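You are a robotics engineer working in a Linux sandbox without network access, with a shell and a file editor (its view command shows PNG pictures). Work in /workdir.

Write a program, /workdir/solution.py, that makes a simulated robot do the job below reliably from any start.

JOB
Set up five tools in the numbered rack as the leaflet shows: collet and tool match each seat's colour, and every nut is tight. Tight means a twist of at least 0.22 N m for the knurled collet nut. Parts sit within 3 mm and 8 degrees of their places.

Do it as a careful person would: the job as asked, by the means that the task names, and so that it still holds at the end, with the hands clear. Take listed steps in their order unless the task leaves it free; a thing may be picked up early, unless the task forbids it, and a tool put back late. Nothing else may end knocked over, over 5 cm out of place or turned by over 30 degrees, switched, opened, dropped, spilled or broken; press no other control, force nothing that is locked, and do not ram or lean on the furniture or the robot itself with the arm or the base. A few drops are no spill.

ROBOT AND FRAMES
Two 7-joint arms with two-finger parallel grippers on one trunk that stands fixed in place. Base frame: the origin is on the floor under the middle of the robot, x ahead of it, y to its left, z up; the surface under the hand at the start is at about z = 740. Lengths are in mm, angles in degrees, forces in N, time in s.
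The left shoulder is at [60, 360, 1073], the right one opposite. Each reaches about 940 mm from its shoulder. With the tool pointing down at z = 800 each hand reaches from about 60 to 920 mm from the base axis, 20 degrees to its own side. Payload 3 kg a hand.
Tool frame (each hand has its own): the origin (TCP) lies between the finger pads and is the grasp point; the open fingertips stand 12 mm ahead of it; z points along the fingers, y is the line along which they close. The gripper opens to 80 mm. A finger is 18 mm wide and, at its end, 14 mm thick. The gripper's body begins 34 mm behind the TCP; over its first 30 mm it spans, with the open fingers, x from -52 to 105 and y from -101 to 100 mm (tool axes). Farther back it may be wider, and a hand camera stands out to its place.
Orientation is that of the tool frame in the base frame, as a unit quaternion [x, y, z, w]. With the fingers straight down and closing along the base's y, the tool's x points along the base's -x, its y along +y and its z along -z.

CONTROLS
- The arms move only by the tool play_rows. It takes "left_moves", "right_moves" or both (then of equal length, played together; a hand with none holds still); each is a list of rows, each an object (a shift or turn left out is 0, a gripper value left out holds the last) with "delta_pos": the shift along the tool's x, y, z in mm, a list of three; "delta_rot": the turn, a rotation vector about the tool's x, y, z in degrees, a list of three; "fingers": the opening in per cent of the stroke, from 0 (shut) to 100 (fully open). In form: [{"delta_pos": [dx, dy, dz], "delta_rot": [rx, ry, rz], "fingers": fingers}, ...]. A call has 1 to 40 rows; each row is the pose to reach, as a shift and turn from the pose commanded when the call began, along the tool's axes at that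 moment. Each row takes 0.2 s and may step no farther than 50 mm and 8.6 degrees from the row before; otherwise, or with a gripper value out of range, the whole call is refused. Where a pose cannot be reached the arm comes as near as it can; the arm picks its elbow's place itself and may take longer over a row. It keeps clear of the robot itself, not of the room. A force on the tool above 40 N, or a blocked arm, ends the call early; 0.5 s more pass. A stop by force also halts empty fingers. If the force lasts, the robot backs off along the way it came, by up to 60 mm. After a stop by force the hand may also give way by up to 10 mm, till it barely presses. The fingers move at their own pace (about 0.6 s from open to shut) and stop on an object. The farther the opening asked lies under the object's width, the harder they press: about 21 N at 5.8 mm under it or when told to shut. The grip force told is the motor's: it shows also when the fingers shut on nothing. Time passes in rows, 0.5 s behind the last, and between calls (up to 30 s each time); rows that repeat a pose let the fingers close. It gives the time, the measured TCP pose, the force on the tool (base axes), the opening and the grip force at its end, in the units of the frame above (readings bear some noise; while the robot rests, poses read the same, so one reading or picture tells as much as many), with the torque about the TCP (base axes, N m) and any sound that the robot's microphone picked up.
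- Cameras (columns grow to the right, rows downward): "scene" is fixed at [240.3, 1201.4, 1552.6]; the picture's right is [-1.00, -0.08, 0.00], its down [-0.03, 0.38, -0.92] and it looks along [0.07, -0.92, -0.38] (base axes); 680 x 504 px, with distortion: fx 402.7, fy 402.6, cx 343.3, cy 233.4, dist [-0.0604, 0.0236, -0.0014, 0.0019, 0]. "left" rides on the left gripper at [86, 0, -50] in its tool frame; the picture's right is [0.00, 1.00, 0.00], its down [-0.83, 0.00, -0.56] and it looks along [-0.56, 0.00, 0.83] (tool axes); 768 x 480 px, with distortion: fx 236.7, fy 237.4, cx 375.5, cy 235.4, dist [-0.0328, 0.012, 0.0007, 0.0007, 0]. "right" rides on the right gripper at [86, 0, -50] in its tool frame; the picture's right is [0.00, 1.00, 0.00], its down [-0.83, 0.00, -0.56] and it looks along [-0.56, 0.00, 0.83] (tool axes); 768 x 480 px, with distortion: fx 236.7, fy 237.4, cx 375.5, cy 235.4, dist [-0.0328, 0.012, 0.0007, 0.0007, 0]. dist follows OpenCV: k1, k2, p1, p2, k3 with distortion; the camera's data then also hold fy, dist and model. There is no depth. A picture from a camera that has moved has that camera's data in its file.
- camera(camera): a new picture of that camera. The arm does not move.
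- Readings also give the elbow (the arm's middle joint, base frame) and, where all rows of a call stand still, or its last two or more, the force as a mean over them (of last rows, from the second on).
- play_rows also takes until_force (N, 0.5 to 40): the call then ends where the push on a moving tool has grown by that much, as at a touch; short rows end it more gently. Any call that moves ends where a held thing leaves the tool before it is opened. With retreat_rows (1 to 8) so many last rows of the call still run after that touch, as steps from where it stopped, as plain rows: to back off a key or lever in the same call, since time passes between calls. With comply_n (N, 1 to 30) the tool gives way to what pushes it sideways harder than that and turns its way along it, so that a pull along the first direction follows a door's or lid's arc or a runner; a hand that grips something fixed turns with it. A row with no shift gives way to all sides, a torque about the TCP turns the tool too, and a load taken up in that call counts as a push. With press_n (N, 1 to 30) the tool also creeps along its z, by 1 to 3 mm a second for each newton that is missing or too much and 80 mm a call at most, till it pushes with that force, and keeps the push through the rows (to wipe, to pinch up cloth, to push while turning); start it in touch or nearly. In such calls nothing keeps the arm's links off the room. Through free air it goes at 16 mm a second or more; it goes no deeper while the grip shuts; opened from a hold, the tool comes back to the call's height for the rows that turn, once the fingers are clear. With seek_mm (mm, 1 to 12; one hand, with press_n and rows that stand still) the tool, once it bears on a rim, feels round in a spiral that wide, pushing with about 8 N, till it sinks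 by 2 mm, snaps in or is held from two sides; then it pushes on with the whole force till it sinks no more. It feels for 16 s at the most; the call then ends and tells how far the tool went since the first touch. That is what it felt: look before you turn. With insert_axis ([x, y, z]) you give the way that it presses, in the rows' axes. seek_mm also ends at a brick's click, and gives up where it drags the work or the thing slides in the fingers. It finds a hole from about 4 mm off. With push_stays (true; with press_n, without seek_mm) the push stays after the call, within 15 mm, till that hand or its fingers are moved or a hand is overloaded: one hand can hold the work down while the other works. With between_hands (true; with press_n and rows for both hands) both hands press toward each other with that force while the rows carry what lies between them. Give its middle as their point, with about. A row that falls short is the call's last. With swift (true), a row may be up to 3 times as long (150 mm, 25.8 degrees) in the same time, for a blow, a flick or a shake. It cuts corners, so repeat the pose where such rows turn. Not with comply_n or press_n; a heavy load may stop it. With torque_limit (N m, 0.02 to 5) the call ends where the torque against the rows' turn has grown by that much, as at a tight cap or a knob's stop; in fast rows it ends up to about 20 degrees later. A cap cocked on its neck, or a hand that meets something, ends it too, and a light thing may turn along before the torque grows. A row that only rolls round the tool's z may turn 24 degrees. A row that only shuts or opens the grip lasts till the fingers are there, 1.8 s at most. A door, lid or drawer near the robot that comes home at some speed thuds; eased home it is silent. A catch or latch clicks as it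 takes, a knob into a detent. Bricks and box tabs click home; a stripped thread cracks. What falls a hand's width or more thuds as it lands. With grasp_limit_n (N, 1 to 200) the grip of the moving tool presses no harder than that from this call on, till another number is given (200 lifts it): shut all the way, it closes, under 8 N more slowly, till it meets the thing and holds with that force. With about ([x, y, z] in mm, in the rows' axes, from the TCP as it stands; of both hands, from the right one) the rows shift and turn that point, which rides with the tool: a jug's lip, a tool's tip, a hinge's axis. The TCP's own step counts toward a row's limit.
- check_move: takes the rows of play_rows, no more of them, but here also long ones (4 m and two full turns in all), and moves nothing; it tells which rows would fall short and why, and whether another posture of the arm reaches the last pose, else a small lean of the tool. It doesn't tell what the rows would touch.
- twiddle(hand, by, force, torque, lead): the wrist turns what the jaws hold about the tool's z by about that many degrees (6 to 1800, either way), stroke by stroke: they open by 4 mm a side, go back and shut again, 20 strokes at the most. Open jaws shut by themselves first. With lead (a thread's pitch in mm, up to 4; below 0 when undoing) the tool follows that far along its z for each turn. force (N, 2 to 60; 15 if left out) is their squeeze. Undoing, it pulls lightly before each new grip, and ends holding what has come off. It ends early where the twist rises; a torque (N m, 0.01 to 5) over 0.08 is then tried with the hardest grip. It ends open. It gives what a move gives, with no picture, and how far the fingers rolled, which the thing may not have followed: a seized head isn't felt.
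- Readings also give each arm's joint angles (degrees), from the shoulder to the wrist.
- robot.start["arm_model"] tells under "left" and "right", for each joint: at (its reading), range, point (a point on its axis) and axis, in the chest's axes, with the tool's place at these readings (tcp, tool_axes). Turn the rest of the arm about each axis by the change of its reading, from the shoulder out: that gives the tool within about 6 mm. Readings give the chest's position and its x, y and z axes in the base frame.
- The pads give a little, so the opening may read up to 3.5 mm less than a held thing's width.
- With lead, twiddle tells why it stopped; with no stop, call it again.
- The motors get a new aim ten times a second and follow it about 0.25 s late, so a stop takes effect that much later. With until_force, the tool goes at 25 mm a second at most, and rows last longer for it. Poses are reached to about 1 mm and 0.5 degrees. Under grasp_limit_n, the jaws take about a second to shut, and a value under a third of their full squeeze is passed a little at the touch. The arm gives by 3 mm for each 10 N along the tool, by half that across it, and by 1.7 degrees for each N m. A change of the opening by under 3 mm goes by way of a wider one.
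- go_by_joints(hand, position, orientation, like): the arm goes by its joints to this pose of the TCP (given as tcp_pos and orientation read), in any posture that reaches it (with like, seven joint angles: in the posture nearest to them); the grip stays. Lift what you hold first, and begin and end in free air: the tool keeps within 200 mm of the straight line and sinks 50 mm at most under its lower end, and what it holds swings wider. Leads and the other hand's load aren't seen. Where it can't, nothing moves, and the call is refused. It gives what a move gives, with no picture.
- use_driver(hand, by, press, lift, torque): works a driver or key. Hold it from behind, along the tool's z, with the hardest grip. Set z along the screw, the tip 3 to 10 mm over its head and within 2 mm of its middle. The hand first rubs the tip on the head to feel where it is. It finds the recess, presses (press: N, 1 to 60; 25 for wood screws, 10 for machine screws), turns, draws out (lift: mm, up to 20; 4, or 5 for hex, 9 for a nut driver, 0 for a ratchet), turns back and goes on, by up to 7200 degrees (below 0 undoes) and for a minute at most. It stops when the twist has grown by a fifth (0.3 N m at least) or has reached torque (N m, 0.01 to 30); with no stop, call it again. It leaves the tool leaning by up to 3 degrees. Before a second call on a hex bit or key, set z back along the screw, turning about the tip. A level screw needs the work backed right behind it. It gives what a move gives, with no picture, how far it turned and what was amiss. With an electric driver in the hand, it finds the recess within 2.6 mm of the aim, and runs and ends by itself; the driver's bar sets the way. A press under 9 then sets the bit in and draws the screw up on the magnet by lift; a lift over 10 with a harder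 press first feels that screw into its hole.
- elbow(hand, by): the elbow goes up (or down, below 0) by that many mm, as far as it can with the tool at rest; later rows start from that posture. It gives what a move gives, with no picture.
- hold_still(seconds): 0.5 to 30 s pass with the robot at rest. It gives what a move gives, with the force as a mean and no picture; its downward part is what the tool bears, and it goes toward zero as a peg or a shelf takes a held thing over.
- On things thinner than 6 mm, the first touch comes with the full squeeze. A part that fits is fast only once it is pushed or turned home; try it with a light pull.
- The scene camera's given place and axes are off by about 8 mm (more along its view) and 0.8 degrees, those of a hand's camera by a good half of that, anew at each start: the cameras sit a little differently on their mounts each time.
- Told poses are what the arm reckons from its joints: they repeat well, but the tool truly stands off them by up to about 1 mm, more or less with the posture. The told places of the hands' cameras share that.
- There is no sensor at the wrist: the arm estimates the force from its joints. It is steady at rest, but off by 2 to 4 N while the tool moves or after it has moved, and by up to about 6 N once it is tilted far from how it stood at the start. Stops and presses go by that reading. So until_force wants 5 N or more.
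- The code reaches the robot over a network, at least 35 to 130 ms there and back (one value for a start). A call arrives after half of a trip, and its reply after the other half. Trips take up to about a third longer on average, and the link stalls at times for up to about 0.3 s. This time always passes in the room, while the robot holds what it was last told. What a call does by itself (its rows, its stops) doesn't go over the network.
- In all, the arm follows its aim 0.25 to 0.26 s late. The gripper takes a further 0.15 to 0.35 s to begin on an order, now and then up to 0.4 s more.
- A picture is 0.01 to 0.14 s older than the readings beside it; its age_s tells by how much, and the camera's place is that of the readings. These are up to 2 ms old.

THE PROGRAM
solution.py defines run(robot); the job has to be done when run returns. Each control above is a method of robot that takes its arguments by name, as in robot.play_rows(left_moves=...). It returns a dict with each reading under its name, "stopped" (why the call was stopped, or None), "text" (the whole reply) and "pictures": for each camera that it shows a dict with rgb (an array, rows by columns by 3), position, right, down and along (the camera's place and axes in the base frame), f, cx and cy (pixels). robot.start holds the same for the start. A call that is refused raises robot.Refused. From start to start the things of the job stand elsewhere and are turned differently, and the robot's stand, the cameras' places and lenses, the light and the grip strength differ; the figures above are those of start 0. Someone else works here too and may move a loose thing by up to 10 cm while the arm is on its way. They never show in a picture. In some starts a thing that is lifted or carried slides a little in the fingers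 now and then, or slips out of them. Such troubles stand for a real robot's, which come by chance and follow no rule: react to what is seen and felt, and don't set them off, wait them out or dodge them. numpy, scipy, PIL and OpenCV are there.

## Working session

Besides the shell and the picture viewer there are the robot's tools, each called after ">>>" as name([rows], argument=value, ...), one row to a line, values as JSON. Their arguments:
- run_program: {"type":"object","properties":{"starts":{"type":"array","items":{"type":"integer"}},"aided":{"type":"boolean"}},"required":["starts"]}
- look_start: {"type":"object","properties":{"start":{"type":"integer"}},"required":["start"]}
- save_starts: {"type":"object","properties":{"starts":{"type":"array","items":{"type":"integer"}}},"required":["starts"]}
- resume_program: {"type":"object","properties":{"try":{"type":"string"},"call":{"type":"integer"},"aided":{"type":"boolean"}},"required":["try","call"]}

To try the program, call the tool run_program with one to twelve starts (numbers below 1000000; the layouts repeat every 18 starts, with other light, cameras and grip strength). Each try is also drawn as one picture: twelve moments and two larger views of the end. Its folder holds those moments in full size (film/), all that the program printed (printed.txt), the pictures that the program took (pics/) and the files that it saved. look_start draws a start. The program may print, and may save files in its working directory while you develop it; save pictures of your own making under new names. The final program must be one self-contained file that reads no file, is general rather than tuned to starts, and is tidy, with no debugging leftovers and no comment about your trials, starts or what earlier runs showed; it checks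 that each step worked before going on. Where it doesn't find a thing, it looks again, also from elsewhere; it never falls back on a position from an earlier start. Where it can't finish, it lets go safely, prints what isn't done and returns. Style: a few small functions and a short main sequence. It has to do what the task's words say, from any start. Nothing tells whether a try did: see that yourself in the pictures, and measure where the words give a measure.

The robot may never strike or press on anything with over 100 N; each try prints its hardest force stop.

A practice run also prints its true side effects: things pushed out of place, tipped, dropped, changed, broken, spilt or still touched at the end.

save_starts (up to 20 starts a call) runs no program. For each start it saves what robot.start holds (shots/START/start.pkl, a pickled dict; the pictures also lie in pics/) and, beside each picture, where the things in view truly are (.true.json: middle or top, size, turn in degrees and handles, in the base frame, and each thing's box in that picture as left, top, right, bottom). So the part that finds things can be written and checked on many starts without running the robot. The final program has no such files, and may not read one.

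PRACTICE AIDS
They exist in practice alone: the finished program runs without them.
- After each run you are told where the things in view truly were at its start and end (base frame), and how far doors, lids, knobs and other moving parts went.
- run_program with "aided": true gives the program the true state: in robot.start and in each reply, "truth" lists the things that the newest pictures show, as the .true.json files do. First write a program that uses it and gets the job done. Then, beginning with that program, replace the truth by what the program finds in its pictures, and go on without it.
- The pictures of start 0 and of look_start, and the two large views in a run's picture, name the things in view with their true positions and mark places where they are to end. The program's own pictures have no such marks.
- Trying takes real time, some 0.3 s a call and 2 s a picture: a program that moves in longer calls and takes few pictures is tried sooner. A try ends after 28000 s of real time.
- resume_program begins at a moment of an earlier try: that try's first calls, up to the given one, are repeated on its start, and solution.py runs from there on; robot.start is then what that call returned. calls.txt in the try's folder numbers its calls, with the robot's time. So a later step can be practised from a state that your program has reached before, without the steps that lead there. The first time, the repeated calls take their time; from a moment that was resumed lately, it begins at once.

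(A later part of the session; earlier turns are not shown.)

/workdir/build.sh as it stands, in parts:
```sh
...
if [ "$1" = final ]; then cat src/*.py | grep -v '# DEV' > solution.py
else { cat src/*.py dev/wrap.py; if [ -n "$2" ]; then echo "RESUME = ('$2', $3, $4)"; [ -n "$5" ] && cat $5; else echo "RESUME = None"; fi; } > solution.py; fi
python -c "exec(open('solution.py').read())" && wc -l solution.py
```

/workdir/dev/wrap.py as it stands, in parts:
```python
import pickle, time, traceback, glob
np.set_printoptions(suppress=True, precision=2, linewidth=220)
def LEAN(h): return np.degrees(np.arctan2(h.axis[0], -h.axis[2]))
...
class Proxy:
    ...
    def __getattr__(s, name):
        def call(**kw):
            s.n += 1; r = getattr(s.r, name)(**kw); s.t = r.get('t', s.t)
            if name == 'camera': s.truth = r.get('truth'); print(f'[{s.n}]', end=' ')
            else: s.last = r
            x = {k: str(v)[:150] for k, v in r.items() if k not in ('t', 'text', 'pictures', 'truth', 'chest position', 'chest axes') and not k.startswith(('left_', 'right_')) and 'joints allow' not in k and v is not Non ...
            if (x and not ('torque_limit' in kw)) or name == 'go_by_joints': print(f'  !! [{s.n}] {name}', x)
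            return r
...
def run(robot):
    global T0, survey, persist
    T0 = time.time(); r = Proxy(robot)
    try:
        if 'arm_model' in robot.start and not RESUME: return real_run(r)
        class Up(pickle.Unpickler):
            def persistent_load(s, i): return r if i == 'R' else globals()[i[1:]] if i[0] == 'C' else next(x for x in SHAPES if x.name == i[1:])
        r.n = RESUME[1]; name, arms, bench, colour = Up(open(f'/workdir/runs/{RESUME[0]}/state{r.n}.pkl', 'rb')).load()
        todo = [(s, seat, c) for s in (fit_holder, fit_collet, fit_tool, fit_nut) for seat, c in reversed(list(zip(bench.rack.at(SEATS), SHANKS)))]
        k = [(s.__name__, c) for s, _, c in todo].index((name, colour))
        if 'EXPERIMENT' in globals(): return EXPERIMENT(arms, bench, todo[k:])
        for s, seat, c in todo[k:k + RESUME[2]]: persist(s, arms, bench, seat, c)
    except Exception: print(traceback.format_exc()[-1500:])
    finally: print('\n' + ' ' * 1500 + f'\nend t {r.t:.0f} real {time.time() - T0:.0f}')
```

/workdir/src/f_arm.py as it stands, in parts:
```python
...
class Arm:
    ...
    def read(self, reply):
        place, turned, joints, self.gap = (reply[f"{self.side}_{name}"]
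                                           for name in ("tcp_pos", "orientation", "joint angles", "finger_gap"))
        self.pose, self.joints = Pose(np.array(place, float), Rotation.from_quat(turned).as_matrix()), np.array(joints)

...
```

>>> run_program(starts=[18,21,29], aided=true)

```text
start 18: the program ran to its end; ended at 62 s after 39 calls; force stops 0; side effects: none; picture: runs/019_start18/film.png
truly, at the start (base frame, mm): tool holder middle [452.0, 386.0, 760.0], turned 91.0 degrees; red collet middle [886.0, -175.0, 756.0], turned -80.0 degrees; red banded ball mill middle [705.0, -151.0, 781.0], turned -90.0 degrees; tool holder middle [474.0, 225.0, 762.0], turned 168.0 degrees; yellow collet middle [833.0, 123.0, 756.0], turned 91.0 degrees; yellow banded spot drill middle [657.0, -151.0, 781.0], turned -90.0 degrees; tool holder middle [773.0, 361.0, 761.0], turned 79.0 degrees; green collet middle [709.0, 10.0, 756.0], turned -137.0 degrees; green banded chamfer mill middle [753.0, -151.0, 781.0], turned -90.0 degrees; tool holder middle [817.0, 317.0, 760.0], turned 13.0 degrees; blue collet middle [533.0, 77.0, 756.0], turned -172.0 degrees; blue banded twist drill middle [801.0, -151.0, 781.0], turned -90.0 degrees; tool holder middle [809.0, 250.0, 762.0], turned -53.0 degrees; white collet middle [714.0, 202.0, 756.0], turned -123.0 degrees; white banded end mill middle [609.0, -151.0, 781.0], turned -90.0 degrees; knurled collet nut middle [622.0, -337.0, 752.0], turned 80.0 degrees
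truly, at the end (base frame, mm): tool holder middle [452.0, 386.0, 760.0], turned 91.0 degrees; red collet middle [886.0, -175.0, 756.0], turned -80.0 degrees; red banded ball mill middle [705.0, -151.0, 781.0], turned -90.0 degrees; tool holder middle [474.0, 225.0, 762.0], turned 168.0 degrees; yellow collet middle [833.0, 123.0, 756.0], turned 91.0 degrees; yellow banded spot drill middle [657.0, -151.0, 781.0], turned -90.0 degrees; tool holder middle [773.0, 361.0, 761.0], turned 79.0 degrees; green collet middle [709.0, 10.0, 756.0], turned -137.0 degrees; green banded chamfer mill middle [753.0, -151.0, 781.0], turned -90.0 degrees; tool holder middle [817.0, 317.0, 760.0], turned 13.0 degrees; blue collet middle [533.0, 77.0, 756.0], turned -172.0 degrees; blue banded twist drill middle [801.0, -151.0, 781.0], turned -90.0 degrees; tool holder middle [809.0, 250.0, 762.0], turned -53.0 degrees; white collet middle [714.0, 202.0, 756.0], turned -123.0 degrees; white banded end mill middle [609.0, -151.0, 781.0], turned -90.0 degrees; knurled collet nut middle [622.0, -337.0, 752.0], turned 80.0 degrees
] camera {'taken': ''}
  !! [29] play_rows {'head pan, tilt': '[2.1, 47.8]'}
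[30]   !! [30] camera {'taken': ''}
rack 2.059519350528717 Fixture(top=array([631.5, 152. , 812. ]), yaw=np.float64(0.400000000000003))
  !! [31] play_rows {'head pan, tilt': '[2.1, 47.8]'}
[32]   !! [32] camera {'taken': ''}
  !! [33] play_rows {'head pan, tilt': '[2.1, 47.8]'}
[34]   !! [34] camera {'taken': ''}
  !! [35] play_rows {'right hand out of reach, approached as far as the arm can': 'row 4 (row 4: the arm is stretched; short by 14.0 mm and 4.0 degrees)', 'head pan, tilt': '[2.1, 47.8]'}
  !! [36] play_rows {'head pan, tilt': '[2.1, 47.8]'}
Not done: the right arm finds no way. Still to fit: 5 x holder, 5 x nut, 1 x red collet, 1 x yellow collet, 1 x green collet, 1 x blue collet, 1 x white collet, 1 x red tool, 1 x yellow tool, 1 x green tool, 1 x blue tool, 1 x white tool
  !! [38] play_rows {'head pan, tilt': '[2.1, 47.8]'}
  !! [39] play_rows {'head pan, tilt': '[2.1, 47.8]'}

                                                                                                                                                                                                                                                                                                                                                                                                                                                                                                                                                                                                                                                                                                                                                                                                                                                                                                                                                                                                                                                                                                                                                                                                                                                                                                                                                                                                                                                                                                                                                       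     
end t 62 real 79

start 21: the program ran to its end; ended at 1827 s after 1196 calls; force stops 0; side effects: none; picture: runs/019_start21/film.png
truly, at the start (base frame, mm): tool holder middle [718.0, 85.0, 760.0], turned 161.0 degrees; red collet middle [469.0, -255.0, 756.0], turned 62.0 degrees; red banded ball mill middle [655.0, -351.0, 781.0], turned -90.0 degrees; tool holder middle [404.0, 50.0, 762.0], turned -18.0 degrees; yellow collet middle [664.0, -56.0, 756.0], turned -121.0 degrees; yellow banded spot drill middle [607.0, -351.0, 781.0], turned -90.0 degrees; tool holder middle [465.0, 164.0, 762.0], turned 84.0 degrees; green collet middle [586.0, -424.0, 756.0], turned -14.0 degrees; green banded chamfer mill middle [703.0, -351.0, 781.0], turned -90.0 degrees; tool holder middle [818.0, 245.0, 762.0], turned 51.0 degrees; blue collet middle [680.0, -131.0, 756.0], turned -28.0 degrees; blue banded twist drill middle [751.0, -351.0, 781.0], turned -90.0 degrees; tool holder middle [795.0, 381.0, 762.0], turned 154.0 degrees; white collet middle [472.0, -38.0, 756.0], turned -85.0 degrees; white banded end mill middle [559.0, -351.0, 781.0], turned -90.0 degrees; knurled collet nut middle [490.0, -431.0, 752.0], turned -46.0 degrees
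truly, at the end (base frame, mm): tool holder middle [580.0, 98.0, 807.0], turned 90.0 degrees; red collet middle [580.0, 98.0, 862.0], turned 62.0 degrees; red banded ball mill middle [655.0, -351.0, 781.0], turned -90.0 degrees; tool holder middle [580.0, -198.0, 807.0], turned -89.0 degrees; yellow collet middle [576.0, 22.0, 877.0], turned -99.0 degrees; yellow banded spot drill middle [607.0, -351.0, 781.0], turned -90.0 degrees; tool holder middle [580.0, -124.0, 807.0], turned 89.0 degrees; green collet middle [580.0, -50.0, 862.0], turned -24.0 degrees; green banded chamfer mill middle [703.0, -351.0, 781.0], turned -90.0 degrees; tool holder middle [580.0, 24.0, 807.0], turned 90.0 degrees; blue collet middle [580.0, -125.0, 862.0], turned -33.0 degrees; blue banded twist drill middle [429.0, 95.0, 744.0], turned -90.0 degrees; tool holder middle [580.0, -50.0, 807.0], turned 90.0 degrees; white collet middle [580.0, -198.0, 862.0], turned -77.0 degrees; white banded end mill middle [468.0, -236.0, 745.0], turned 151.0 degrees; knurled collet nut middle [490.0, -431.0, 752.0], turned -46.0 degrees
 !! [1185] play_rows {'head pan, tilt': '[-1.8, 49.2]'}
  !! [1186] play_rows {'head pan, tilt': '[-1.8, 49.2]'}
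take blue tool right width 7.0 gap 5.2 lean -75 cost 3.7 off [0.24 0.02 0.32] q [ 40.5  33.    1.2 123.   14.8  36.6  27.5]
  !! [1187] play_rows {'head pan, tilt': '[-1.8, 49.2]'}
  !! [1188] play_rows {'head pan, tilt': '[-1.8, 49.2]'}
  !! [1189] play_rows {'head pan, tilt': '[-1.8, 49.2]'}
  !! [1190] play_rows {'head pan, tilt': '[-1.8, 49.2]'}
  !! [1191] play_rows {'head pan, tilt': '[-1.8, 49.2]'}
  !! [1192] play_rows {'head pan, tilt': '[-1.8, 49.2]'}
  !! [1193] play_rows {'head pan, tilt': '[-1.8, 49.2]'}
blue seat: no blue tool could be picked up
Not done: no blue tool could be picked up. Still to fit: 5 x nut, 1 x red tool, 1 x yellow tool, 1 x green tool, 1 x blue tool
  !! [1194] play_rows {'head pan, tilt': '[-1.8, 49.2]'}
  !! [1195] play_rows {'head pan, tilt': '[-1.8, 49.2]'}
  !! [1196] play_rows {'head pan, tilt': '[-1.8, 49.2]'}

                                                                                                                                                                                                                                                                                                                                                                                                                                                                                                                                                                                                                                                                                                                                                                                                                                                                                                                                                                                                                                                                                                                                                                                                                                                                                                                                                                                                                                                                                                                                                            
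end t 1827 real 2645

start 29: the program ran to its end; ended at 1394 s after 908 calls; force stops 0; side effects: none; picture: runs/019_start29/film.png
truly, at the start (base frame, mm): tool holder middle [405.0, 74.0, 762.0], turned 81.0 degrees; red collet middle [756.0, -150.0, 756.0], turned -106.0 degrees; red banded ball mill middle [655.0, -301.0, 781.0], turned -90.0 degrees; tool holder middle [412.0, 151.0, 760.0], turned 164.0 degrees; yellow collet middle [722.0, -449.0, 756.0], turned 33.0 degrees; yellow banded spot drill middle [607.0, -301.0, 781.0], turned -90.0 degrees; tool holder middle [393.0, 294.0, 762.0], turned 108.0 degrees; green collet middle [821.0, -278.0, 756.0], turned 103.0 degrees; green banded chamfer mill middle [703.0, -301.0, 781.0], turned -90.0 degrees; tool holder middle [666.0, -11.0, 762.0], turned 168.0 degrees; blue collet middle [490.0, 33.0, 756.0], turned -32.0 degrees; blue banded twist drill middle [751.0, -301.0, 781.0], turned -90.0 degrees; tool holder middle [624.0, 217.0, 802.0], turned -20.0 degrees; white collet middle [538.0, -213.0, 756.0], turned -129.0 degrees; white banded end mill middle [559.0, -301.0, 781.0], turned -90.0 degrees; knurled collet nut middle [447.0, -77.0, 752.0], turned -174.0 degrees
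truly, at the end (base frame, mm): tool holder middle [580.0, 0.0, 807.0], turned 90.0 degrees; red collet middle [580.0, 149.0, 862.0], turned -105.0 degrees; red banded ball mill middle [655.0, -301.0, 781.0], turned -90.0 degrees; tool holder middle [580.0, -74.0, 807.0], turned -90.0 degrees; yellow collet middle [581.0, 74.0, 862.0], turned 42.0 degrees; yellow banded spot drill middle [607.0, -301.0, 781.0], turned -90.0 degrees; tool holder middle [580.0, 74.0, 807.0], turned -90.0 degrees; green collet middle [581.0, 0.0, 862.0], turned 90.0 degrees; green banded chamfer mill middle [703.0, -301.0, 781.0], turned -90.0 degrees; tool holder middle [580.0, 149.0, 807.0], turned -90.0 degrees; blue collet middle [581.0, -74.0, 862.0], turned -42.0 degrees; blue banded twist drill middle [435.0, 49.0, 744.0], turned -91.0 degrees; tool holder middle [580.0, -148.0, 807.0], turned -91.0 degrees; white collet middle [581.0, -148.0, 862.0], turned -130.0 degrees; white banded end mill middle [580.0, -148.0, 883.0], turned -82.0 degrees; knurled collet nut middle [501.0, -28.0, 752.0], turned 171.0 degrees
lt 90
take blue tool right width 7.0 gap 5.5 lean -75 cost 3.7 off [ 0.32 -0.35 -0.32] q [ 60.1  38.9 -15.2 112.9  29.1  44.2  21.6]
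  !! [888] play_rows {'stopped': "stopped in row 5 (right hand): the force on the tool changed by as much as was asked; the commanded pose now lies on the row's line, as far along as t", 'stopped in row 5 (right hand)': "the force on the tool changed by as much as was asked; the commanded pose now lies on the row's line, as far along as the tool got"}
[893]   !! [893] camera {'taken': ''}
[895]   !! [895] camera {'taken': ''}
inspect blue tool [346.23 -33.25 743.52] [ 1. -0. -0.] 0.72 moved [ 0.23 -1.25  0.02] | err [ 3.2 -0.2 -0.5] tilt 90
take blue tool right width 7.0 gap 5.5 lean -75 cost 3.7 off [ 0.09 -0.05 -0.97] q [ 62.1  26.1 -13.2 138.   34.8  31.3  17.2]
blue seat: no blue tool could be picked up
Not done: no blue tool could be picked up. Still to fit: 5 x nut, 1 x red tool, 1 x yellow tool, 1 x green tool, 1 x blue tool

                                                                                                                                                                                                                                                                                                                                                                                                                                                                                                                                                                                                                                                                                                                                                                                                                                                                                                                                                                                                                                                                                                                                                                                                                                                                                                                                                                                                                                                                                                                                                            
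end t 1394 real 1962
```

```bash
cd /workdir && python - <<'EOF'
p='dev/wrap.py'; s=open(p).read()
s=s.replace("'chest axes') and not k.startswith(('left_', 'right_'))","'chest axes', 'taken', 'head pan, tilt') and not k.startswith(('left_', 'right_', 'stopped in'))").replace("str(v)[:150]","str(v)[:90]")
s=s.replace("finally: print('\\n' + ' ' * 1500 + f'\\nend t {r.t:.0f} real {time.time() - T0:.0f}')","finally: print(f'end t {r.t:.0f} real {time.time() - T0:.0f} cpu {time.process_time():.0f}')")
s=s.replace("np.set_printoptions(","import builtins\ndef print(*a, **k):\n    with open('log.txt', 'a') as f: builtins.print(*a, **k, file=f)\nnp.set_printoptions(",1)
open(p,'w').write(s)
EOF
cl(){ sed -e "s/  !! \[[0-9]*\] camera {'taken': ''}//" -e "/play_rows {'head pan, tilt': '[^']*'}$/d" -e "s/, 'stopped in row.*//" -e "s/; the commanded pose.*//" -e 's/the force on the tool changed by as much as was asked/F/' $1 | grep -v '^\[[0-9]*\] *$' | grep -v '^ *$'; }; cl runs/019_start29/printed.txt > /tmp/l29; cl runs/019_start21/printed.txt > /tmp/l21; head -150 /tmp/l29 | cut -c1-260 | sed 's/np.float64//g; s/  */ /g'
```

```text
rack 2.0136966556310654 Fixture(top=array([582.5, 0.5, 812. ]), yaw=(-0.1999999999999975))
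calibrated right [ 2.37 3.59 -2.7 0.23 0.26 -0.04] Fixture(top=array([581.02, -0.77, 812. ]), yaw=(0.08851789001357979)) ('red', 'yellow', 'green', 'blue', 'white') (14, (0.23091085500113834), array([0.49, 0.71, 0.39, 0.16, 0.12, 0.06
calibrated left [-3.99 -1.32 -2.91 0.13 0.09 -0.5 ] Fixture(top=array([580.92, 0.37, 812. ]), yaw=(0.05306374475092962)) ('red', 'yellow', 'green', 'blue', 'white') (22, (0.23338476211426962), array([0.31, 0.53, 0.23, 0.13, 0.07, 0.04,
fixtures [(0.7789622033014894), Fixture(top=array([ 656., -275., 758.]), yaw=(2.6645352591003757e-15)), (0.6993460729718208), Fixture(top=array([646. , 309.5, 812. ]), yaw=(2.6645352591003757e-15)), (1.6117750
parts 
 red collet [ 756.97 -150.86 756. ] [0. 0. 1.] 0.90 True 
 green collet [ 821.41 -278.11 756. ] [0. 0. 1.] 0.82 True 
 yellow collet [ 723.28 -449.88 756. ] [0. 0. 1.] 0.82 True 
 blue collet [491.05 33.72 756. ] [0. 0. 1.] 0.81 True 
 holder [394.33 294.43 762.56] [-0.28 0.96 0.06] 0.69 True 
 holder [413.38 151.49 760.52] [-0.93 0.26 0.26] 0.69 True 
 white collet [ 538.95 -213.3 756. ] [0. 0. 1.] 0.79 True 
 holder [407.32 74.13 762.89] [0.18 0.98 0.02] 0.68 True 
 nut [448.1 -77.45 752. ] [0. 0. 1.] 0.77 True 
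 holder [667.79 -12.7 763.27] [-0.98 0.21 -0.01] 0.66 True 
 nut [ 589.57 -409.41 752. ] [0. 0. 1.] 0.75 True 
 nut [ 710.87 -115.76 752. ] [0. 0. 1.] 0.73 True 
 nut [ 833.51 -228.26 752. ] [0. 0. 1.] 0.72 True 
 nut [ 775.73 -346.58 752. ] [0. 0. 1.] 0.72 True 
 holder [624.13 218.01 800.27] [ 0. -0.23 0.97] 0.55 True 
 blue tool [ 752.65 -301.33 781.5 ] [0. 0. 1.] 0.60 True 
 holder [268.95 83.1 798.78] [0.34 0. 0.94] 0.49 False 
 holder [ 261.27 -252.67 792.65] [0.21 0.52 0.83] 0.47 False 
 green tool [ 704.44 -301.24 781.5 ] [0. 0. 1.] 0.57 True 
 holder [270.44 -80.76 799.25] [0.3 0.09 0.95] 0.47 False 
 yellow tool [ 607.81 -301.35 781.5 ] [0. 0. 1.] 0.55 True 
 red tool [ 655.89 -301.28 781.5 ] [0. 0. 1.] 0.54 True 
 holder [265.56 250.81 797.18] [ 0.26 -0.32 0.91] 0.43 False 
 white tool [ 560.07 -301.4 781.5 ] [0. 0. 1.] 0.51 True 
 white collet [409.33 132.26 756. ] [0. 0. 1.] 0.46 False
== fit_holder white call 47 t 78 real 127
inspect holder [624.68 217.93 800.19] [ 0. -0.24 0.97] 0.67 moved [ 0.55 -0.08 -0.08] | err [ 0.7 0.9 -1.8] tilt 14
take holder left width 24.5 gap 24.8 lean 0 cost 0.2 off [-0.44 -0.87 -0.2 ] q [ 25.4 27.4 -7.9 116. -13.7 42.1 -60.5]
hold holder 0.56 0.68 end [-1.5 -0. 0.3] lean 0.0 -0.2 gap 24.8 | err [ 0.5 -0.7 -2.5] tilt 13
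hold holder 0.72 0.72 end [ 0.01 -0. 0.07] lean -0.2 -0.2 gap 24.8 | err [ 0.2 -1. -2.5] tilt 1
insert holder met False off [-0.05 -0.93 0.31] q [ 40.8 45.5 4.4 81.7 -3.9 52.8 -43.7]
on keys [0.39 0.34 0. ] 0.68 | err [0.5 0.1 0. ] tilt 0
slot 70.0 0.6479206
turned gap 24.4 met False off [-0.85 -0.2 -6.8 ]
rise holder -2.3 0.59 | err [ 1.1 -0.2 0. ] tilt 0
== fit_holder blue call 74 t 152 real 206
inspect holder [413.26 152.28 761.13] [-0.95 0.23 0.21] 0.55 moved [-0.13 0.79 0.61] | err [1.3 1.3 1.1] tilt 76
take holder right width 24.5 gap 24.8 lean -40 cost 2.7 off [-0.74 0.42 0.02] q [ 62.3 39.5 3.9 110.9 -67.2 43.7 -44.9]
hold holder 0.36 0.55 end [-3.03 0. 2.97] lean -40.0 -41.2 gap 24.8 | err [-0. 0. -3.5] tilt 76
hold holder 0.53 0.56 end [-0.84 -0. 4.53] lean -41.2 -41.1 gap 24.8 | err [-3.3 0.7 -1. ] tilt 3
insert holder met False off [-1.47 0.9 -0.58] q [ 14.5 48.9 12.4 76.5 7.1 93.4 -156.4]
on keys [ 0.53 -0.12 0. ] 0.39 | err [-0.4 -0.3 0. ] tilt 0
slot -88.5 0.4621355
 !! [99] play_rows {'stopped': "stopped in row 6 (right hand): F
turned gap 24.1 met True off [ 0.14 1.2 -1. ]
rise holder -1.5 0.55 | err [ 1.1 -0.2 0. ] tilt 0
== fit_holder green call 102 t 207 real 284
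inspect holder [404.92 74.13 762.8 ] [0.21 0.98 0.03] 0.54 moved [-2.41 -0. -0.09] | err [-0.1 0.1 0.8] tilt 90
take holder right width 24.5 gap 24.8 lean -50 cost 3.6 off [ 0.65 0.05 -0.23] q [ 61.6 56.3 -5.4 76.8 -8.3 83.4 -17. ]
hold holder 0.26 0.48 end [-44.63 0. 32.82] lean -50.0 -21.3 gap 24.8 | err [ 0.2 1.9 -2.3] tilt 64
hold holder 0.44 0.49 end [1.48 0. 0.52] lean -21.3 -23.2 gap 24.8 | err [0.1 1.1 1. ] tilt 3
insert holder met False off [0.21 0.08 1.41] q [ 37.4 26.5 -0.8 122.6 28.5 11. -39.9]
on keys [ 0.78 -1.09 0. ] 0.41 | err [ 0.7 -0.3 0. ] tilt 0
slot -42.0 0.50940216
 !! [126] play_rows {'stopped': "stopped in row 7 (right hand): F
turned gap 24.8 met True off [ 0.63 0.3 -0.2 ]
rise holder -2.0 0.58 | err [ 1. -0.2 0. ] tilt 0
== fit_holder yellow call 129 t 248 real 346
inspect holder [393.65 293.56 762.73] [-0.31 0.95 0.04] 0.55 moved [-0.68 -0.87 0.16] | err [ 0.6 -0.4 0.7] tilt 90
take holder left width 24.5 gap 24.8 lean -40 cost 4.6 off [-0.36 0.31 0.5 ] q [ 6.6 19.9 -18.5 157.3 93.8 53.5 5.3]
hold holder 0.19 0.60 end [-118.33 -0. 25.26] lean -40.0 25.9 gap 24.1 | err [ -3.1 8. -12.5] tilt 46
hold holder 0.55 0.56 end [-1.28 0. 1.01] lean 25.9 26.1 gap 24.1 | err [-11. 6.7 -8.5] tilt 24
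 !! [146] play_rows {'stopped': "stopped in row 9 (left hand): F
insert holder met True off [-0.32 0.32 46.69] q [ 30. 14.4 -0.7 136.2 3.8 3.1 -184.4]
hold holder 0.55 0.57 end [-3.63 0. 1.71] lean 25.9 27.1 gap 24.1 | err [-11.2 6.4 -8.2] tilt 24
 !! [151] play_rows {'stopped': "stopped in row 9 (left hand): F
insert holder met True off [ 0.08 -0.38 46.59] q [ 28.4 14.5 0.8 136.1 2.9 3.1 -183.8]
hold holder 0.55 0.56 end [-8.53 0. 1.41] lean 25.9 30.1 gap 24.1 | err [-11.4 6.3 -8. ] tilt 24
 !! [156] play_rows {'stopped': "stopped in row 9 (left hand): F
insert holder met True off [-0.32 0.22 46.69] q [ 26.3 14.6 2.6 136. 1.4 3.2 -182.7]
hold holder 0.55 0.57 end [-0.61 0. 2.61] lean 25.9 25.2 gap 24.1 | err [-11.7 6.8 -7.8] tilt 24
 !! [161] play_rows {'stopped': "stopped in row 9 (left hand): F
insert holder met True off [ 1.18 0.22 46.59] q [ 24.5 14.5 4. 136. 0.1 3.5 -182. ]
hold holder 0.55 0.57 end [-3.62 -0. 1.61] lean 25.9 27.1 gap 24.1 | err [-10.9 6.4 -8.4] tilt 24
 !! [166] play_rows {'stopped': "stopped in row 9 (left hand): F
insert holder met True off [ 0.08 -0.28 47.09] q [ 24.2 14.3 4.3 136.1 -2. 3.8 -180. ]
hold holder 0.56 0.57 end [-0.46 0. 1.9 ] lean 25.9 25.2 gap 24.1 | err [-11.7 6.7 -8.9] tilt 24
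 !! [171] play_rows {'stopped': "stopped in row 9 (left hand): F
insert holder met True off [-0.22 0.52 46.69] q [ 23.4 14.6 4.8 136.2 -3.7 2.7 -178.7]
yellow seat: the holder does not go in
== fit_holder yellow call 177 t 323 real 497
inspect holder [368.04 87.85 799.96] [ 0.18 -0.18 0.97] 0.09 moved [-5.96 -6.15 0. ] | far
yellow seat: the holder is not where it was seen
== fit_holder yellow call 181 t 334 real 509
parts 
 holder [667.79 -12.7 763.27] [-0.98 0.21 -0.01] 0.66 True 
 holder [315.28 48.11 760.39] [-0.92 -0.27 0.27] 0.64 True
inspect holder [314.44 48.06 760.7 ] [-0.93 -0.28 0.25] 0.61 moved [-0.84 -0.04 0.32] | err [ 1.4 1.1 -0.3] tilt 75
take holder left width 24.5 gap 24.8 lean 80 cost 6.0 off [ 0.4 -0.35 0.35] q [ 34.3 19.1 19.2 149.3 -14.5 24.1 81.6]
hold holder 0.43 0.85 end [13.1 0. 40.06] lean 80.0 57.7 gap 24.4 | err [ 3.3 1.1 -1.7] tilt 53
hold holder 0.60 0.60 end [ 0.34 -0. -0.63] lean 57.7 57.9 gap 24.4 | err [ 0.9 0.5 -3.6] tilt 0
insert holder met False off [ 0.31 -0.09 -0.09] q [ 9. 59.1 16.8 64.1 15.1 107.9 32.7]
on keys [-0.01 -0.74 0. ] 0.52 | err [0.9 0.1 0. ] tilt 0
slot 20.0 0.3753709
turned gap 24.4 met False off [ 0.02 -0.4 -6.9 ]
rise holder -1.7 0.62 | err [ 0.9 -0.2 0. ] tilt 0
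== fit_holder red call 216 t 386 real 593
inspect holder [666.72 -8.66 762.76] [-0.98 0.2 0.04] 0.57 moved [-1.07 4.04 -0.52] | err [0.7 2.3 0.8] tilt 90
take holder left width 45.5 gap 45.5 lean -105 cost 8.1 off [ 0.13 -0.24 -0.35] q [ 1.9 67. 39.4 71.7 -24.9 65.6 -154. ]
 !! [231] play_rows {'stopped': "stopped in row 5 (left hand): F
inspect holder [358.98 45.29 762.71] [ 0.7 -0.71 0.04] 0.60 moved [-1.02 -2.71 -0.29] | err [1. 0.3 0.7] tilt 90
take holder left width 24.5 gap 24.8 lean -50 cost 3.2 off [-0.25 -0.08 0.22] q [ 41.1 40. 5.4 108. -3.4 70.2 3.1]
hold holder 0.17 0.52 end [-33.55 -0. 29.14] lean -50.0 -28.2 gap 24.8 | err [ 1.2 0.3 -0.5] tilt 66
hold holder 0.39 0.51 end [-3.39 -0. 2.59] lean -28.2 -27.8 gap 24.8 | err [ 2.5 -0.7 -1.5] tilt 1
hold holder 0.49 0.51 end [1.05 0. 0.15] lean -27.8 -31.4 gap 24.8 | err [ 2.6 -1. -1.2] tilt 1
insert holder met False off [ 0.13 -0.41 -0.44] q [ 26.6 19.3 -5.4 142.2 -6.4 -9.5 8.4]
on keys [-0.1 0.58 0. ] 0.44 | err [1.7 0.4 0. ] tilt 0
slot 70.5 0.5414299
turned gap 24.8 met False off [ 0.42 0.1 -7.4 ]
rise holder -2.2 0.58 | err [ 0.8 -1.2 0. ] tilt 0
== fit_collet white call 262 t 467 real 709
inspect white collet [ 539.15 -213.07 756. ] [0. 0. 1.] 0.93 moved [0.2 0.24 0. ] | err [ 1.1 -0.1 0. ] tilt 0
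take white collet right width 18.4 gap 17.8 lean -10 cost 3.5 off [ 0.09 -0.47 -0.14] q [ 12.2 26.1 6.4 138.3 25.7 9.3 -67.4]
target holder [ 581.33 -148.34 807. ] 0.42 moved [ 0.18 -0.15 0. ] | err [ 1.3 -0.3 0. ] tilt 0
hold white collet 0.44 0.47 end [-0.24 -0. -0.13] lean -10.0 -6.5 gap 17.8 | err [ 0.2 -0.1 -0.3] tilt 0
insert white collet met False off [-0.77 0.04 -0.4 ] q [ 19.1 16.3 2.7 130.4 12.3 25.9 -48.9]
rise white collet -0.9 0.76 | err [ 0.3 -0.3 0. ] tilt 0
== fit_collet blue call 284 t 499 real 759
inspect blue collet [490.84 32.86 756. ] [0. 0. 1.] 0.85 moved [-0.21 -0.86 0. ] | err [ 0.8 -0.1 0. ] tilt 0
take blue collet right width 18.4 gap 18.1 lean 0 cost 1.7 off [-0.46 0.34 0. ] q [ 46.9 34.8 -4.2 118.3 5. 27. 39.4]
target holder [581.11 -74.79 807. ] 0.47 moved [ 0.05 -0.59 0. ] | err [ 1.1 -0.8 0. ] tilt 0
hold blue collet 0.67 0.77 end [1.83 0. 0.46] lean 0.0 -2.6 gap 18.1 | err [-0.3 0. -0.8] tilt 0
hold blue collet 0.74 0.75 end [-1.28 -0. 0.8 ] lean -2.6 -2.5 gap 18.1 | err [-0.3 0.6 -1.1] tilt 2
 !! [304] play_rows {'stopped': "stopped in row 4 (right hand): F
insert blue collet met True off [-0.05 -0.41 18.47] q [ 37.8 20.2 -9.1 119.1 2.8 38.8 27.1]
target holder [581.13 -74.99 807. ] 0.43 moved [ 0.02 -0.2 0. ] | err [ 1.1 -1. 0. ] tilt 0
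hold blue collet 0.72 0.74 end [-0.93 0. 0.68] lean -2.6 -2.4 gap 18.1 | err [ 0.3 0.8 -0.8] tilt 2
 !! [313] play_rows {'stopped': "stopped in row 5 (right hand): F
insert blue collet met True off [-0.07 -0.11 18.57] q [ 36.4 20. -7.7 119.6 1.6 38.1 27.8]
target holder [581.27 -74.52 807. ] 0.42 moved [0.14 0.48 0. ] | err [ 1.3 -0.5 0. ] tilt 0
hold blue collet 0.76 0.76 end [-1.05 -0. 0.88] lean -2.6 -2.6 gap 18.1 | err [-0.4 0.5 -0.8] tilt 2
 !! [322] play_rows {'stopped': "stopped in row 5 (right hand): F
insert blue collet met True off [ 0.09 0.32 18.57] q [ 34.9 20.3 -6.2 118.9 1.4 38.7 28.3]
target holder [581.22 -74.58 807. ] 0.47 moved [-0.05 -0.06 0. ] | err [ 1.2 -0.6 0. ] tilt 0
hold blue collet 0.75 0.76 end [-1.58 0. 1.12] lean -2.6 -2.6 gap 18.1 | err [-0.2 0.7 -0.3] tilt 2
insert blue collet met False off [-0.66 -0.32 0.07] q [ 34.2 22.1 -5.3 119.4 1.4 36.5 28.2]
rise blue collet -0.7 0.86 | err [ 0.2 -0.6 0. ] tilt 0
== fit_collet green call 334 t 554 real 855
inspect green collet [ 821.59 -277.46 756. ] [0. 0. 1.] 0.83 moved [0.18 0.65 0. ] | err [0.6 0.5 0. ] tilt 0
take green collet right width 18.4 gap 18.1 lean 0 cost 2.3 off [-0.03 -0.21 0.5 ] q [ 4.5 63.3 2.6 63.2 -2.7 53.4 -62.8]
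target holder [581.48 -0.03 807. ] 0.46 moved [0.51 0.17 0. ] | err [ 1.5 -0. 0. ] tilt 0
hold green collet 0.50 0.78 end [1.48 0. 1.09] lean 0.0 -1.9 gap 18.1 | err [ 0. -0.6 -0.5] tilt 1
hold green collet 0.80 0.80 end [-0.21 -0. 0.07] lean -1.9 -1.9 gap 18.1 | err [-0.8 0.1 -1.1] tilt 2
 !! [354] play_rows {'stopped': "stopped in row 5 (right hand): F
insert green collet met True off [ 0.29 -0.43 18.38] q [ 28.2 25.9 6.6 109.8 -2.6 42.6 -34.2]
```

```bash
cd /workdir && cat > lg.sh <<'EOF'
#!/bin/bash
sed -e 's/np.float64//g; s/ q \[.*\]//; s/  */ /g; s/\[ /[/g; s/ \]/]/g; s/\[0\. 0\. 1\.\] //; s/the force on the tool changed by.*/F/' "$@" | grep -v "!!.*: F$" | cut -c1-200
EOF
chmod +x lg.sh; ./lg.sh /tmp/l29 | awk '/fit_collet green/{f=1} f' | grep -v '^target' | head -62 | tail -58
```

```text
hold green collet 0.80 0.80 end [-0.21 -0. 0.07] lean -1.9 -1.9 gap 18.1 | err [-0.8 0.1 -1.1] tilt 2
insert green collet met True off [0.29 -0.43 18.38]
hold green collet 0.71 0.79 end [1.32 0. -0.23] lean -1.9 -2.1 gap 18.1 | err [-0.7 -1.3 -0.4] tilt 1
hold green collet 0.53 0.74 end [-0.04 -0. -1.4] lean -2.1 -2.2 gap 18.1 | err [-1.1 -0.9 -0.2] tilt 2
green seat: the green collet can't be put there as it lies in the fingers
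== fit_collet green call 368 t 600 real 926
inspect green collet [430.86 15.4 756.] [-0. -0. 1.] 0.85 moved [2.86 1.4 0.] | err [0.9 -0.6 0.] tilt 0
take green collet right width 18.4 gap 18.1 lean 0 cost 1.7 off [0.06 -0.23 0.2]
hold green collet 0.53 0.79 end [1.15 -0. 1.31] lean 0.0 -2.3 gap 17.8 | err [0.5 0.1 -0.7] tilt 1
hold green collet 0.77 0.78 end [0.04 -0. -0.21] lean -2.3 -2.3 gap 17.8 | err [-0.6 0.2 -1.6] tilt 2
insert green collet met False off [-0.02 0.08 0.37]
rise green collet -1.1 0.84 | err [0.1 -0.3 0.] tilt 0
== fit_collet yellow call 391 t 626 real 967
inspect yellow collet [723.33 -449.54 756.] 0.81 moved [0.05 0.34 0.] | err [1.3 -0.5 0.] tilt 0
take yellow collet right width 18.4 gap 18.1 lean 0 cost 1.7 off [0.52 -0.42 -0.6]
hold yellow collet 0.57 0.78 end [1.82 -0. 0.43] lean 0.0 -1.4 gap 18.1 | err [-0.2 0.4 -1.2] tilt 1
hold yellow collet 0.78 0.79 end [0.92 -0. -0.34] lean -1.4 -2.5 gap 18.1 | err [-0.2 -0. -0.9] tilt 2
insert yellow collet met True off [0.76 0.59 18.74]
hold yellow collet 0.77 0.78 end [1.04 -0. -0.38] lean -1.4 -2.6 gap 18.1 | err [-0.2 -0.2 -0.9] tilt 1
insert yellow collet met False off [-0.62 -0.13 0.84]
rise yellow collet -0.4 0.81 | err [-0.1 -0.3 0.] tilt 0
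== fit_collet red call 423 t 666 real 1030
inspect red collet [756.85 -150.7 756.] 0.83 moved [-0.12 0.16 0.] | err [0.9 -0.7 0.] tilt 0
take red collet right width 18.4 gap 18.1 lean 0 cost 2.1 off [0.85 0.38 -0.5]
hold red collet 0.72 0.88 end [-0.21 -0. 0.66] lean 0.0 1.2 gap 18.1 | err [0.8 -1.4 -0.9] tilt 0
hold red collet 0.89 0.89 end [1.68 0. -0.97] lean 1.2 0.4 gap 18.1 | err [0.8 -0.1 -0.4] tilt 1
insert red collet met False off [-0.06 0.11 -0.78]
rise red collet -1.6 0.88 | err [0.8 -1.6 0.] tilt 0
== fit_tool white call 446 t 696 real 1076
inspect white tool [560.15 -301.46 781.5] 0.51 moved [0.09 -0.06 0.] | err [1.2 -0.5 0.5] tilt 0
take white tool right width 10.0 gap 9.2 lean 0 cost 0.2 off [0.35 -0.17 0.]
hold white tool 0.41 0.59 end [1.06 -0. -0.4] lean 0.0 -3.2 gap 9.2 | err [2.2 -0.7 0.3] tilt 0
hold white tool 0.59 0.60 end [-2.11 -0. 1.84] lean -3.2 -3.1 gap 9.2 | err [1.8 -1.8 0.5] tilt 3
insert white tool met False off [-0.28 0.18 0.56]
rise white tool 1.8 0.52 | err [1.3 -1. 0.5] tilt 0
== fit_tool blue call 469 t 725 real 1118
inspect blue tool [751.92 -301.13 781.5] 0.63 moved [-0.74 0.21 0.] | err [0.9 -0.1 0.5] tilt 0
take blue tool right width 7.0 gap 6.3 lean 0 cost 0.2 off [0.36 -0.24 0.3]
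hold blue tool 0.37 0.71 end [-8.3 -0. 1.79] lean 0.0 4.6 gap 6.3 | err [5.5 -3.3 -1.5] tilt 0
hold blue tool 0.63 0.64 end [7.17 0. -1.3] lean 4.6 -3.3 gap 6.3 | err [5.2 -2. -2.8] tilt 4
insert blue tool met True off [0.72 0.3 27.21]
hold blue tool 0.67 0.70 end [-0.33 0. 1.35] lean 4.6 3.6 gap 6.3 | err [5.2 -2.6 -2.5] tilt 5
insert blue tool met True off [0.3 0.55 27.01]
hold blue tool 0.70 0.72 end [-1.34 -0. 2.03] lean 4.6 3.2 gap 6.3 | err [5. -2.7 -1.9] tilt 5
insert blue tool met True off [0.11 -0.11 27.11]
hold blue tool 0.68 0.70 end [0.38 0. 0.97] lean 4.6 3.2 gap 6.3 | err [5.1 -3.2 -1.9] tilt 5
insert blue tool met True off [0.17 -0.15 27.41]
hold blue tool 0.70 0.72 end [-0.6 0. 0.97] lean 4.6 3.5 gap 6.3 | err [4.8 -2.4 -2.1] tilt 4
insert blue tool met True off [0.58 0.57 27.01]
hold blue tool 0.70 0.72 end [-0.73 0. 1.41] lean 4.6 3.3 gap 6.3 | err [4.9 -3.4 -2.5] tilt 5
insert blue tool met True off [0.12 0.33 27.11]
blue seat: the blue tool does not go in
== fit_tool blue call 535 t 796 real 1234
 !! [552] play_rows {'heard': 'thud'}
parts 
 blue tool [398.08 -475.9 743.53] [0.85 0.53 -0.] 0.68 True 
 blue tool [564.36 514.92 746.8] [0.29 -0.95 0.09] 0.49 False 
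 blue tool [564.59 452.66 745.81] [0.25 0.97 0.06] 0.48 False 
```

```bash
cd /workdir && ./lg.sh /tmp/l21 | grep -E "^==|seat:|!!|take holder|^slot|^rise holder|insert.*True" | cut -c1-130 | head -75; for k in "lean -40.0 25.9" "lean 25.9 26.1" "lean -50.0 -21.3" "hold green collet 0.50" "hold white tool 0.41" "hold blue tool 0.37"; do grep -B3 "$k" runs/019_start29/printed.txt | grep -o '^\[[0-9]*\]' | tail -1; done | tr '\n' ' '
```

```text
== fit_holder white call 47 t 81 real 128
take holder right width 24.5 gap 24.9 lean -70 cost 4.4 off [0.07 -0.37 0.22]
slot -57.0 0.33424288
rise holder -0.9 0.54 | err [-0.1 -0.9 0.] tilt 0
== fit_holder blue call 77 t 166 real 224
take holder right width 18 gap 17.7 lean 180 cost 3.7 off [-0.25 -0.6 -0.36]
take holder right width 24.5 gap 24.9 lean -20 cost 2.3 off [-0.25 -0.04 0.13]
slot 12.5 0.39559174
rise holder -1.6 0.62 | err [-0.2 -0.9 0.] tilt 0
== fit_holder green call 119 t 238 real 327
take holder left width 18 gap 17.7 lean 180 cost 4.7 off [-0.01 0.02 0.16]
take holder right width 24.5 gap 24.9 lean -30 cost 2.3 off [-0.02 0.02 -0.58]
slot -60.5 0.25394535
rise holder -1.0 0.56 | err [-0.2 -0.9 0.] tilt 0
== fit_holder yellow call 165 t 325 real 443
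take holder left width 24.5 gap 24.4 lean 80 cost 7.3 off [-0.06 -0.01 0.11]
slot -24.5 0.57728666
rise holder -1.2 0.62 | err [-0.3 -0.9 0.] tilt 0
== fit_holder red call 198 t 381 real 532
take holder left width 18 gap 17.7 lean 180 cost 5.3 off [0.06 0.06 0.06]
take holder right width 24.5 gap 24.9 lean -40 cost 2.6 off [-0.09 -0.22 -0.45]
slot -42.0 0.38063076
rise holder -0.7 0.55 | err [-0.4 -0.9 0.] tilt 0
== fit_collet white call 243 t 471 real 659
white seat: the white collet slipped out of the fingers
== fit_collet white call 252 t 485 real 674
 !! [253] play_rows {'stopped': 'stopped in row 1 (right hand): the held thing left the tool
white seat: stopped in row 1 (right hand): the held thing left the tool
== fit_collet white call 253 t 486 real 675
== fit_collet blue call 307 t 567 real 791
insert blue collet met True off [1.15 0.37 16.53]
insert blue collet met True off [0.79 1.05 16.73]
insert blue collet met True off [0.26 0.47 16.73]
insert blue collet met True off [1.13 0.17 17.25]
== fit_collet green call 374 t 644 real 939
insert green collet met True off [0.16 0.09 19.06]
insert green collet met True off [0.45 -0.35 19.16]
== fit_collet yellow call 415 t 693 real 1017
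insert yellow collet met True off [0.44 0.64 17.08]
insert yellow collet met True off [0.29 0.79 17.09]
insert yellow collet met True off [0.33 0.09 17.29]
insert yellow collet met True off [0.52 -0.34 16.99]
insert yellow collet met True off [0.55 0.27 16.99]
insert yellow collet met True off [0.72 0.49 17.19]
yellow seat: the yellow collet does not go in
== fit_collet yellow call 490 t 776 real 1157
 !! [491] play_rows {'stopped': 'stopped in row 1 (right hand): the held thing left the tool
yellow seat: stopped in row 1 (right hand): the held thing left the tool
== fit_collet yellow call 491 t 777 real 1157
insert yellow collet met True off [0.15 0.5 17.4]
insert yellow collet met True off [1.19 -0.13 18.]
insert yellow collet met True off [-0.18 -0.15 17.58]
insert yellow collet met True off [0.41 0.18 18.28]
insert yellow collet met True off [0.09 -0.94 17.58]
insert yellow collet met True off [-0.21 0.37 17.98]
yellow seat: the yellow collet does not go in
== fit_collet yellow call 599 t 921 real 1375
insert yellow collet met True off [0.21 0.16 12.84]
insert yellow collet met True off [0.99 0.5 12.74]
insert yellow collet met True off [0.73 0.15 12.54]
insert yellow collet met True off [0.47 0.34 9.77]
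insert yellow collet met True off [0.42 0.17 2.71]
== fit_collet red call 662 t 1000 real 1512
== fit_tool white call 685 t 1031 real 1560
== fit_tool blue call 712 t 1072 real 1621
insert blue tool met True off [-0.08 0.05 27.69]
insert blue tool met True off [-0.68 0.52 27.69]
insert blue tool met True off [-0.06 0.15 27.69]
insert blue tool met True off [0.2 0.5 27.69]
insert blue tool met True off [-0.08 0.39 27.49]
insert blue tool met True off [0.21 0.69 27.49]
blue seat: the blue tool does not go in
== fit_tool blue call 778 t 1145 real 1745
 !! [795] play_rows {'head pan, tilt': '[-1.8, 49.2]', 'heard': 'thud, thud'}
blue seat: the blue tool slipped out of the fingers
[141] [144] [113] [350] [462] [485] 
```

```bash
cd /workdir && ./lg.sh /tmp/l21 | awk '/call 243/{f=1} /call 307/{f=0} f' | cut -c1-150; sed -n 247,254p runs/019_start21/calls.txt | cut -c1-220; ./lg.sh /tmp/l21 | awk '/call 685/{f=1} /call 712/{f=0} f' | cut -c1-150; cat > crop.py <<'EOF'
import sys,glob,cv2,numpy as np
# crop.py run x0 y0 x1 y1 scale cols n...
run=sys.argv[1]; x0,y0,x1,y1=map(int,sys.argv[2:6]); k=float(sys.argv[6]); cols=int(sys.argv[7]); ims=[]
for n in sys.argv[8:]:
    if '_' in n: run=n; continue
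    f=[f for f in glob.glob(f'/workdir/runs/{run}/pics/{int(n):03d}_*.png')][0]; im=cv2.imread(f)[y0:y1,x0:x1]
    im=np.uint8(255*(cv2.resize(im,None,fx=k,fy=k,interpolation=cv2.INTER_CUBIC if k>1 else cv2.INTER_AREA)/255)**.7); cv2.putText(im,n,(2,14),0,.5,(255,0,255),1); ims.append(im)
ims+=[ims[0]*0]*(-len(ims)%cols); cv2.imwrite('/workdir/v/a.png',np.vstack([np.hstack(ims[i:i+cols]) for i in range(0,len(ims),cols)]))
EOF
python crop.py 019_start29 295 200 455 410 2 3 141 144 113 350 462 485
```

```text
== fit_collet white call 243 t 471 real 659
inspect white collet [471.44 -38.51 756.] 0.88 moved [-0.21 0.4 0.] | err [-0.6 -0.5 0.] tilt 0
take white collet right width 18.4 gap 18.0 lean 0 cost 1.9 off [0.04 -0.19 0.2]
white seat: the white collet slipped out of the fingers
== fit_collet white call 252 t 485 real 674
 !! [253] play_rows {'stopped': 'stopped in row 1 (right hand): the held thing left the tool
white seat: stopped in row 1 (right hand): the held thing left the tool
== fit_collet white call 253 t 486 real 675
parts 
 white collet [470.56 -36.97 756.] 0.82 True 
 white collet [567.66 -7.81 820.58] [-0.96 0.26 0.12] 0.61 False 
 white collet [566.36 -160.91 820.95] [-1. 0.02 0.07] 0.55 False 
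 white collet [591.88 133. 828.17] [-0. -0.02 -1.] 0.55 False 
 white collet [583.41 158.21 776.13] [-0.32 -0.18 -0.93] 0.54 False 
 white collet [549.75 -225.39 821.38] [0.64 0.77 0.02] 0.53 False 
 white collet [548.18 -42.07 829.21] [-0.04 -0.16 -0.99] 0.53 False 
 white collet [551.73 129.98 830.22] [0.31 0.29 -0.91] 0.52 False 
 white collet [567.89 -19.55 821.32] [-0.94 0.33 0.03] 0.51 False 
 white collet [572.85 131.99 829.17] [-0.14 0.07 -0.99] 0.51 False 
 white collet [510.85 32.17 756.] 0.51 False 
 white collet [612.32 76.33 820.77] [-0.7 0.7 0.1] 0.51 False 
 white collet [567.85 -99.23 823.98] [-0.94 0.28 -0.21] 0.50 False 
 white collet [546.66 -72.92 828.08] [-0.01 -0. -1.] 0.49 False 
 white collet [565.36 122.64 829.53] [-0.21 0.06 -0.98] 0.47 False 
 white collet [565.42 -226.26 821.36] [-0.2 -0.98 0.02] 0.46 False 
 white collet [593.36 -213.43 829.3] [0.15 0.09 -0.98] 0.44 False 
 white collet [601.44 -232.96 821.09] [0.98 0.05 0.17] 0.44 False 
 white collet [573.15 -253.28 766.66] [0.99 0.03 0.11] 0.44 False 
 white collet [700.45 -299.57 775.11] [0.07 0.13 -0.99] 0.43 False
inspect white collet [471.02 -36.81 756.] 0.89 moved [0.46 0.16 0.] | err [-1. -0.8 0.] tilt 0
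take white collet right width 18.4 gap 17.7 lean 0 cost 1.9 off [0.32 0.31 -0.5]
target holder [579.87 -198.44 807.] 0.49 moved [-0.06 0.45 0.] | err [-0.1 -0.4 0.] tilt 0
hold white collet 0.43 0.56 end [-0.25 -0. 1.9] lean 0.0 -1.8 gap 17.7 | err [0.6 -0.2 -2.5] tilt 1
hold white collet 0.51 0.52 end [-0.33 -0. 0.45] lean -1.8 -1.9 gap 17.7 | err [0.4 -0.3 -2.] tilt 2
insert white collet met False off [0.13 0.04 0.73]
rise white collet -1.0 0.77 | err [-0.1 -0.4 0.] tilt 0
247 476.6 s camera
248 478.6 s play_rows
249 479.8 s play_rows
250 481.8 s play_rows
251 483.1 s play_rows
252 484.7 s play_rows
253 485.5 s play_rows
254 486.7 s play_rows
== fit_tool white call 685 t 1031 real 1560
inspect white tool [558.89 -350.51 781.5] 0.51 moved [0.1 1.15 0.] | err [-0.1 0.5 0.5] tilt 0
take white tool right width 10.0 gap 9.3 lean 0 cost 0.2 off [-0.31 -0.09 -0.5]
target white collet [579.71 -198.88 862.] 0.77 moved [-0.16 -0.44 0.] | err [-0.3 -0.9 0.] tilt 0
hold white tool 0.43 0.54 end [-31.49 0. -18.57] lean 0.0 38.9 gap 9.3 | err [8.3 0. 10.4] tilt 0
hold white tool 0.46 0.76 end [-19.39 -0. -7.74] lean 38.9 59.9 gap 9.3 | err [18.7 0.4 -4.8] tilt 39
hold white tool 0.73 0.78 end [7.21 0. -0.92] lean 59.9 57.1 gap 9.3 | err [15.2 0.5 -11.2] tilt 60
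insert white tool met False off [-0.13 -0.62 0.3]
rise white tool -2.7 0.59 | farTraceback (most recent call last):
  File "/workdir/crop.py", line 6, in <module>
    f=[f for f in glob.glob(f'/workdir/runs/{run}/pics/{int(n):03d}_*.png')][0]; im=cv2.imread(f)[y0:y1,x0:x1]
      ~~~~~~~~~~~~~~~~~~~~~~~~~~~~~~~~~~~~~~~~~~~~~~~~~~~~~~~~~~~~~~~~~~~~~~^^^
IndexError: list index out of range
```

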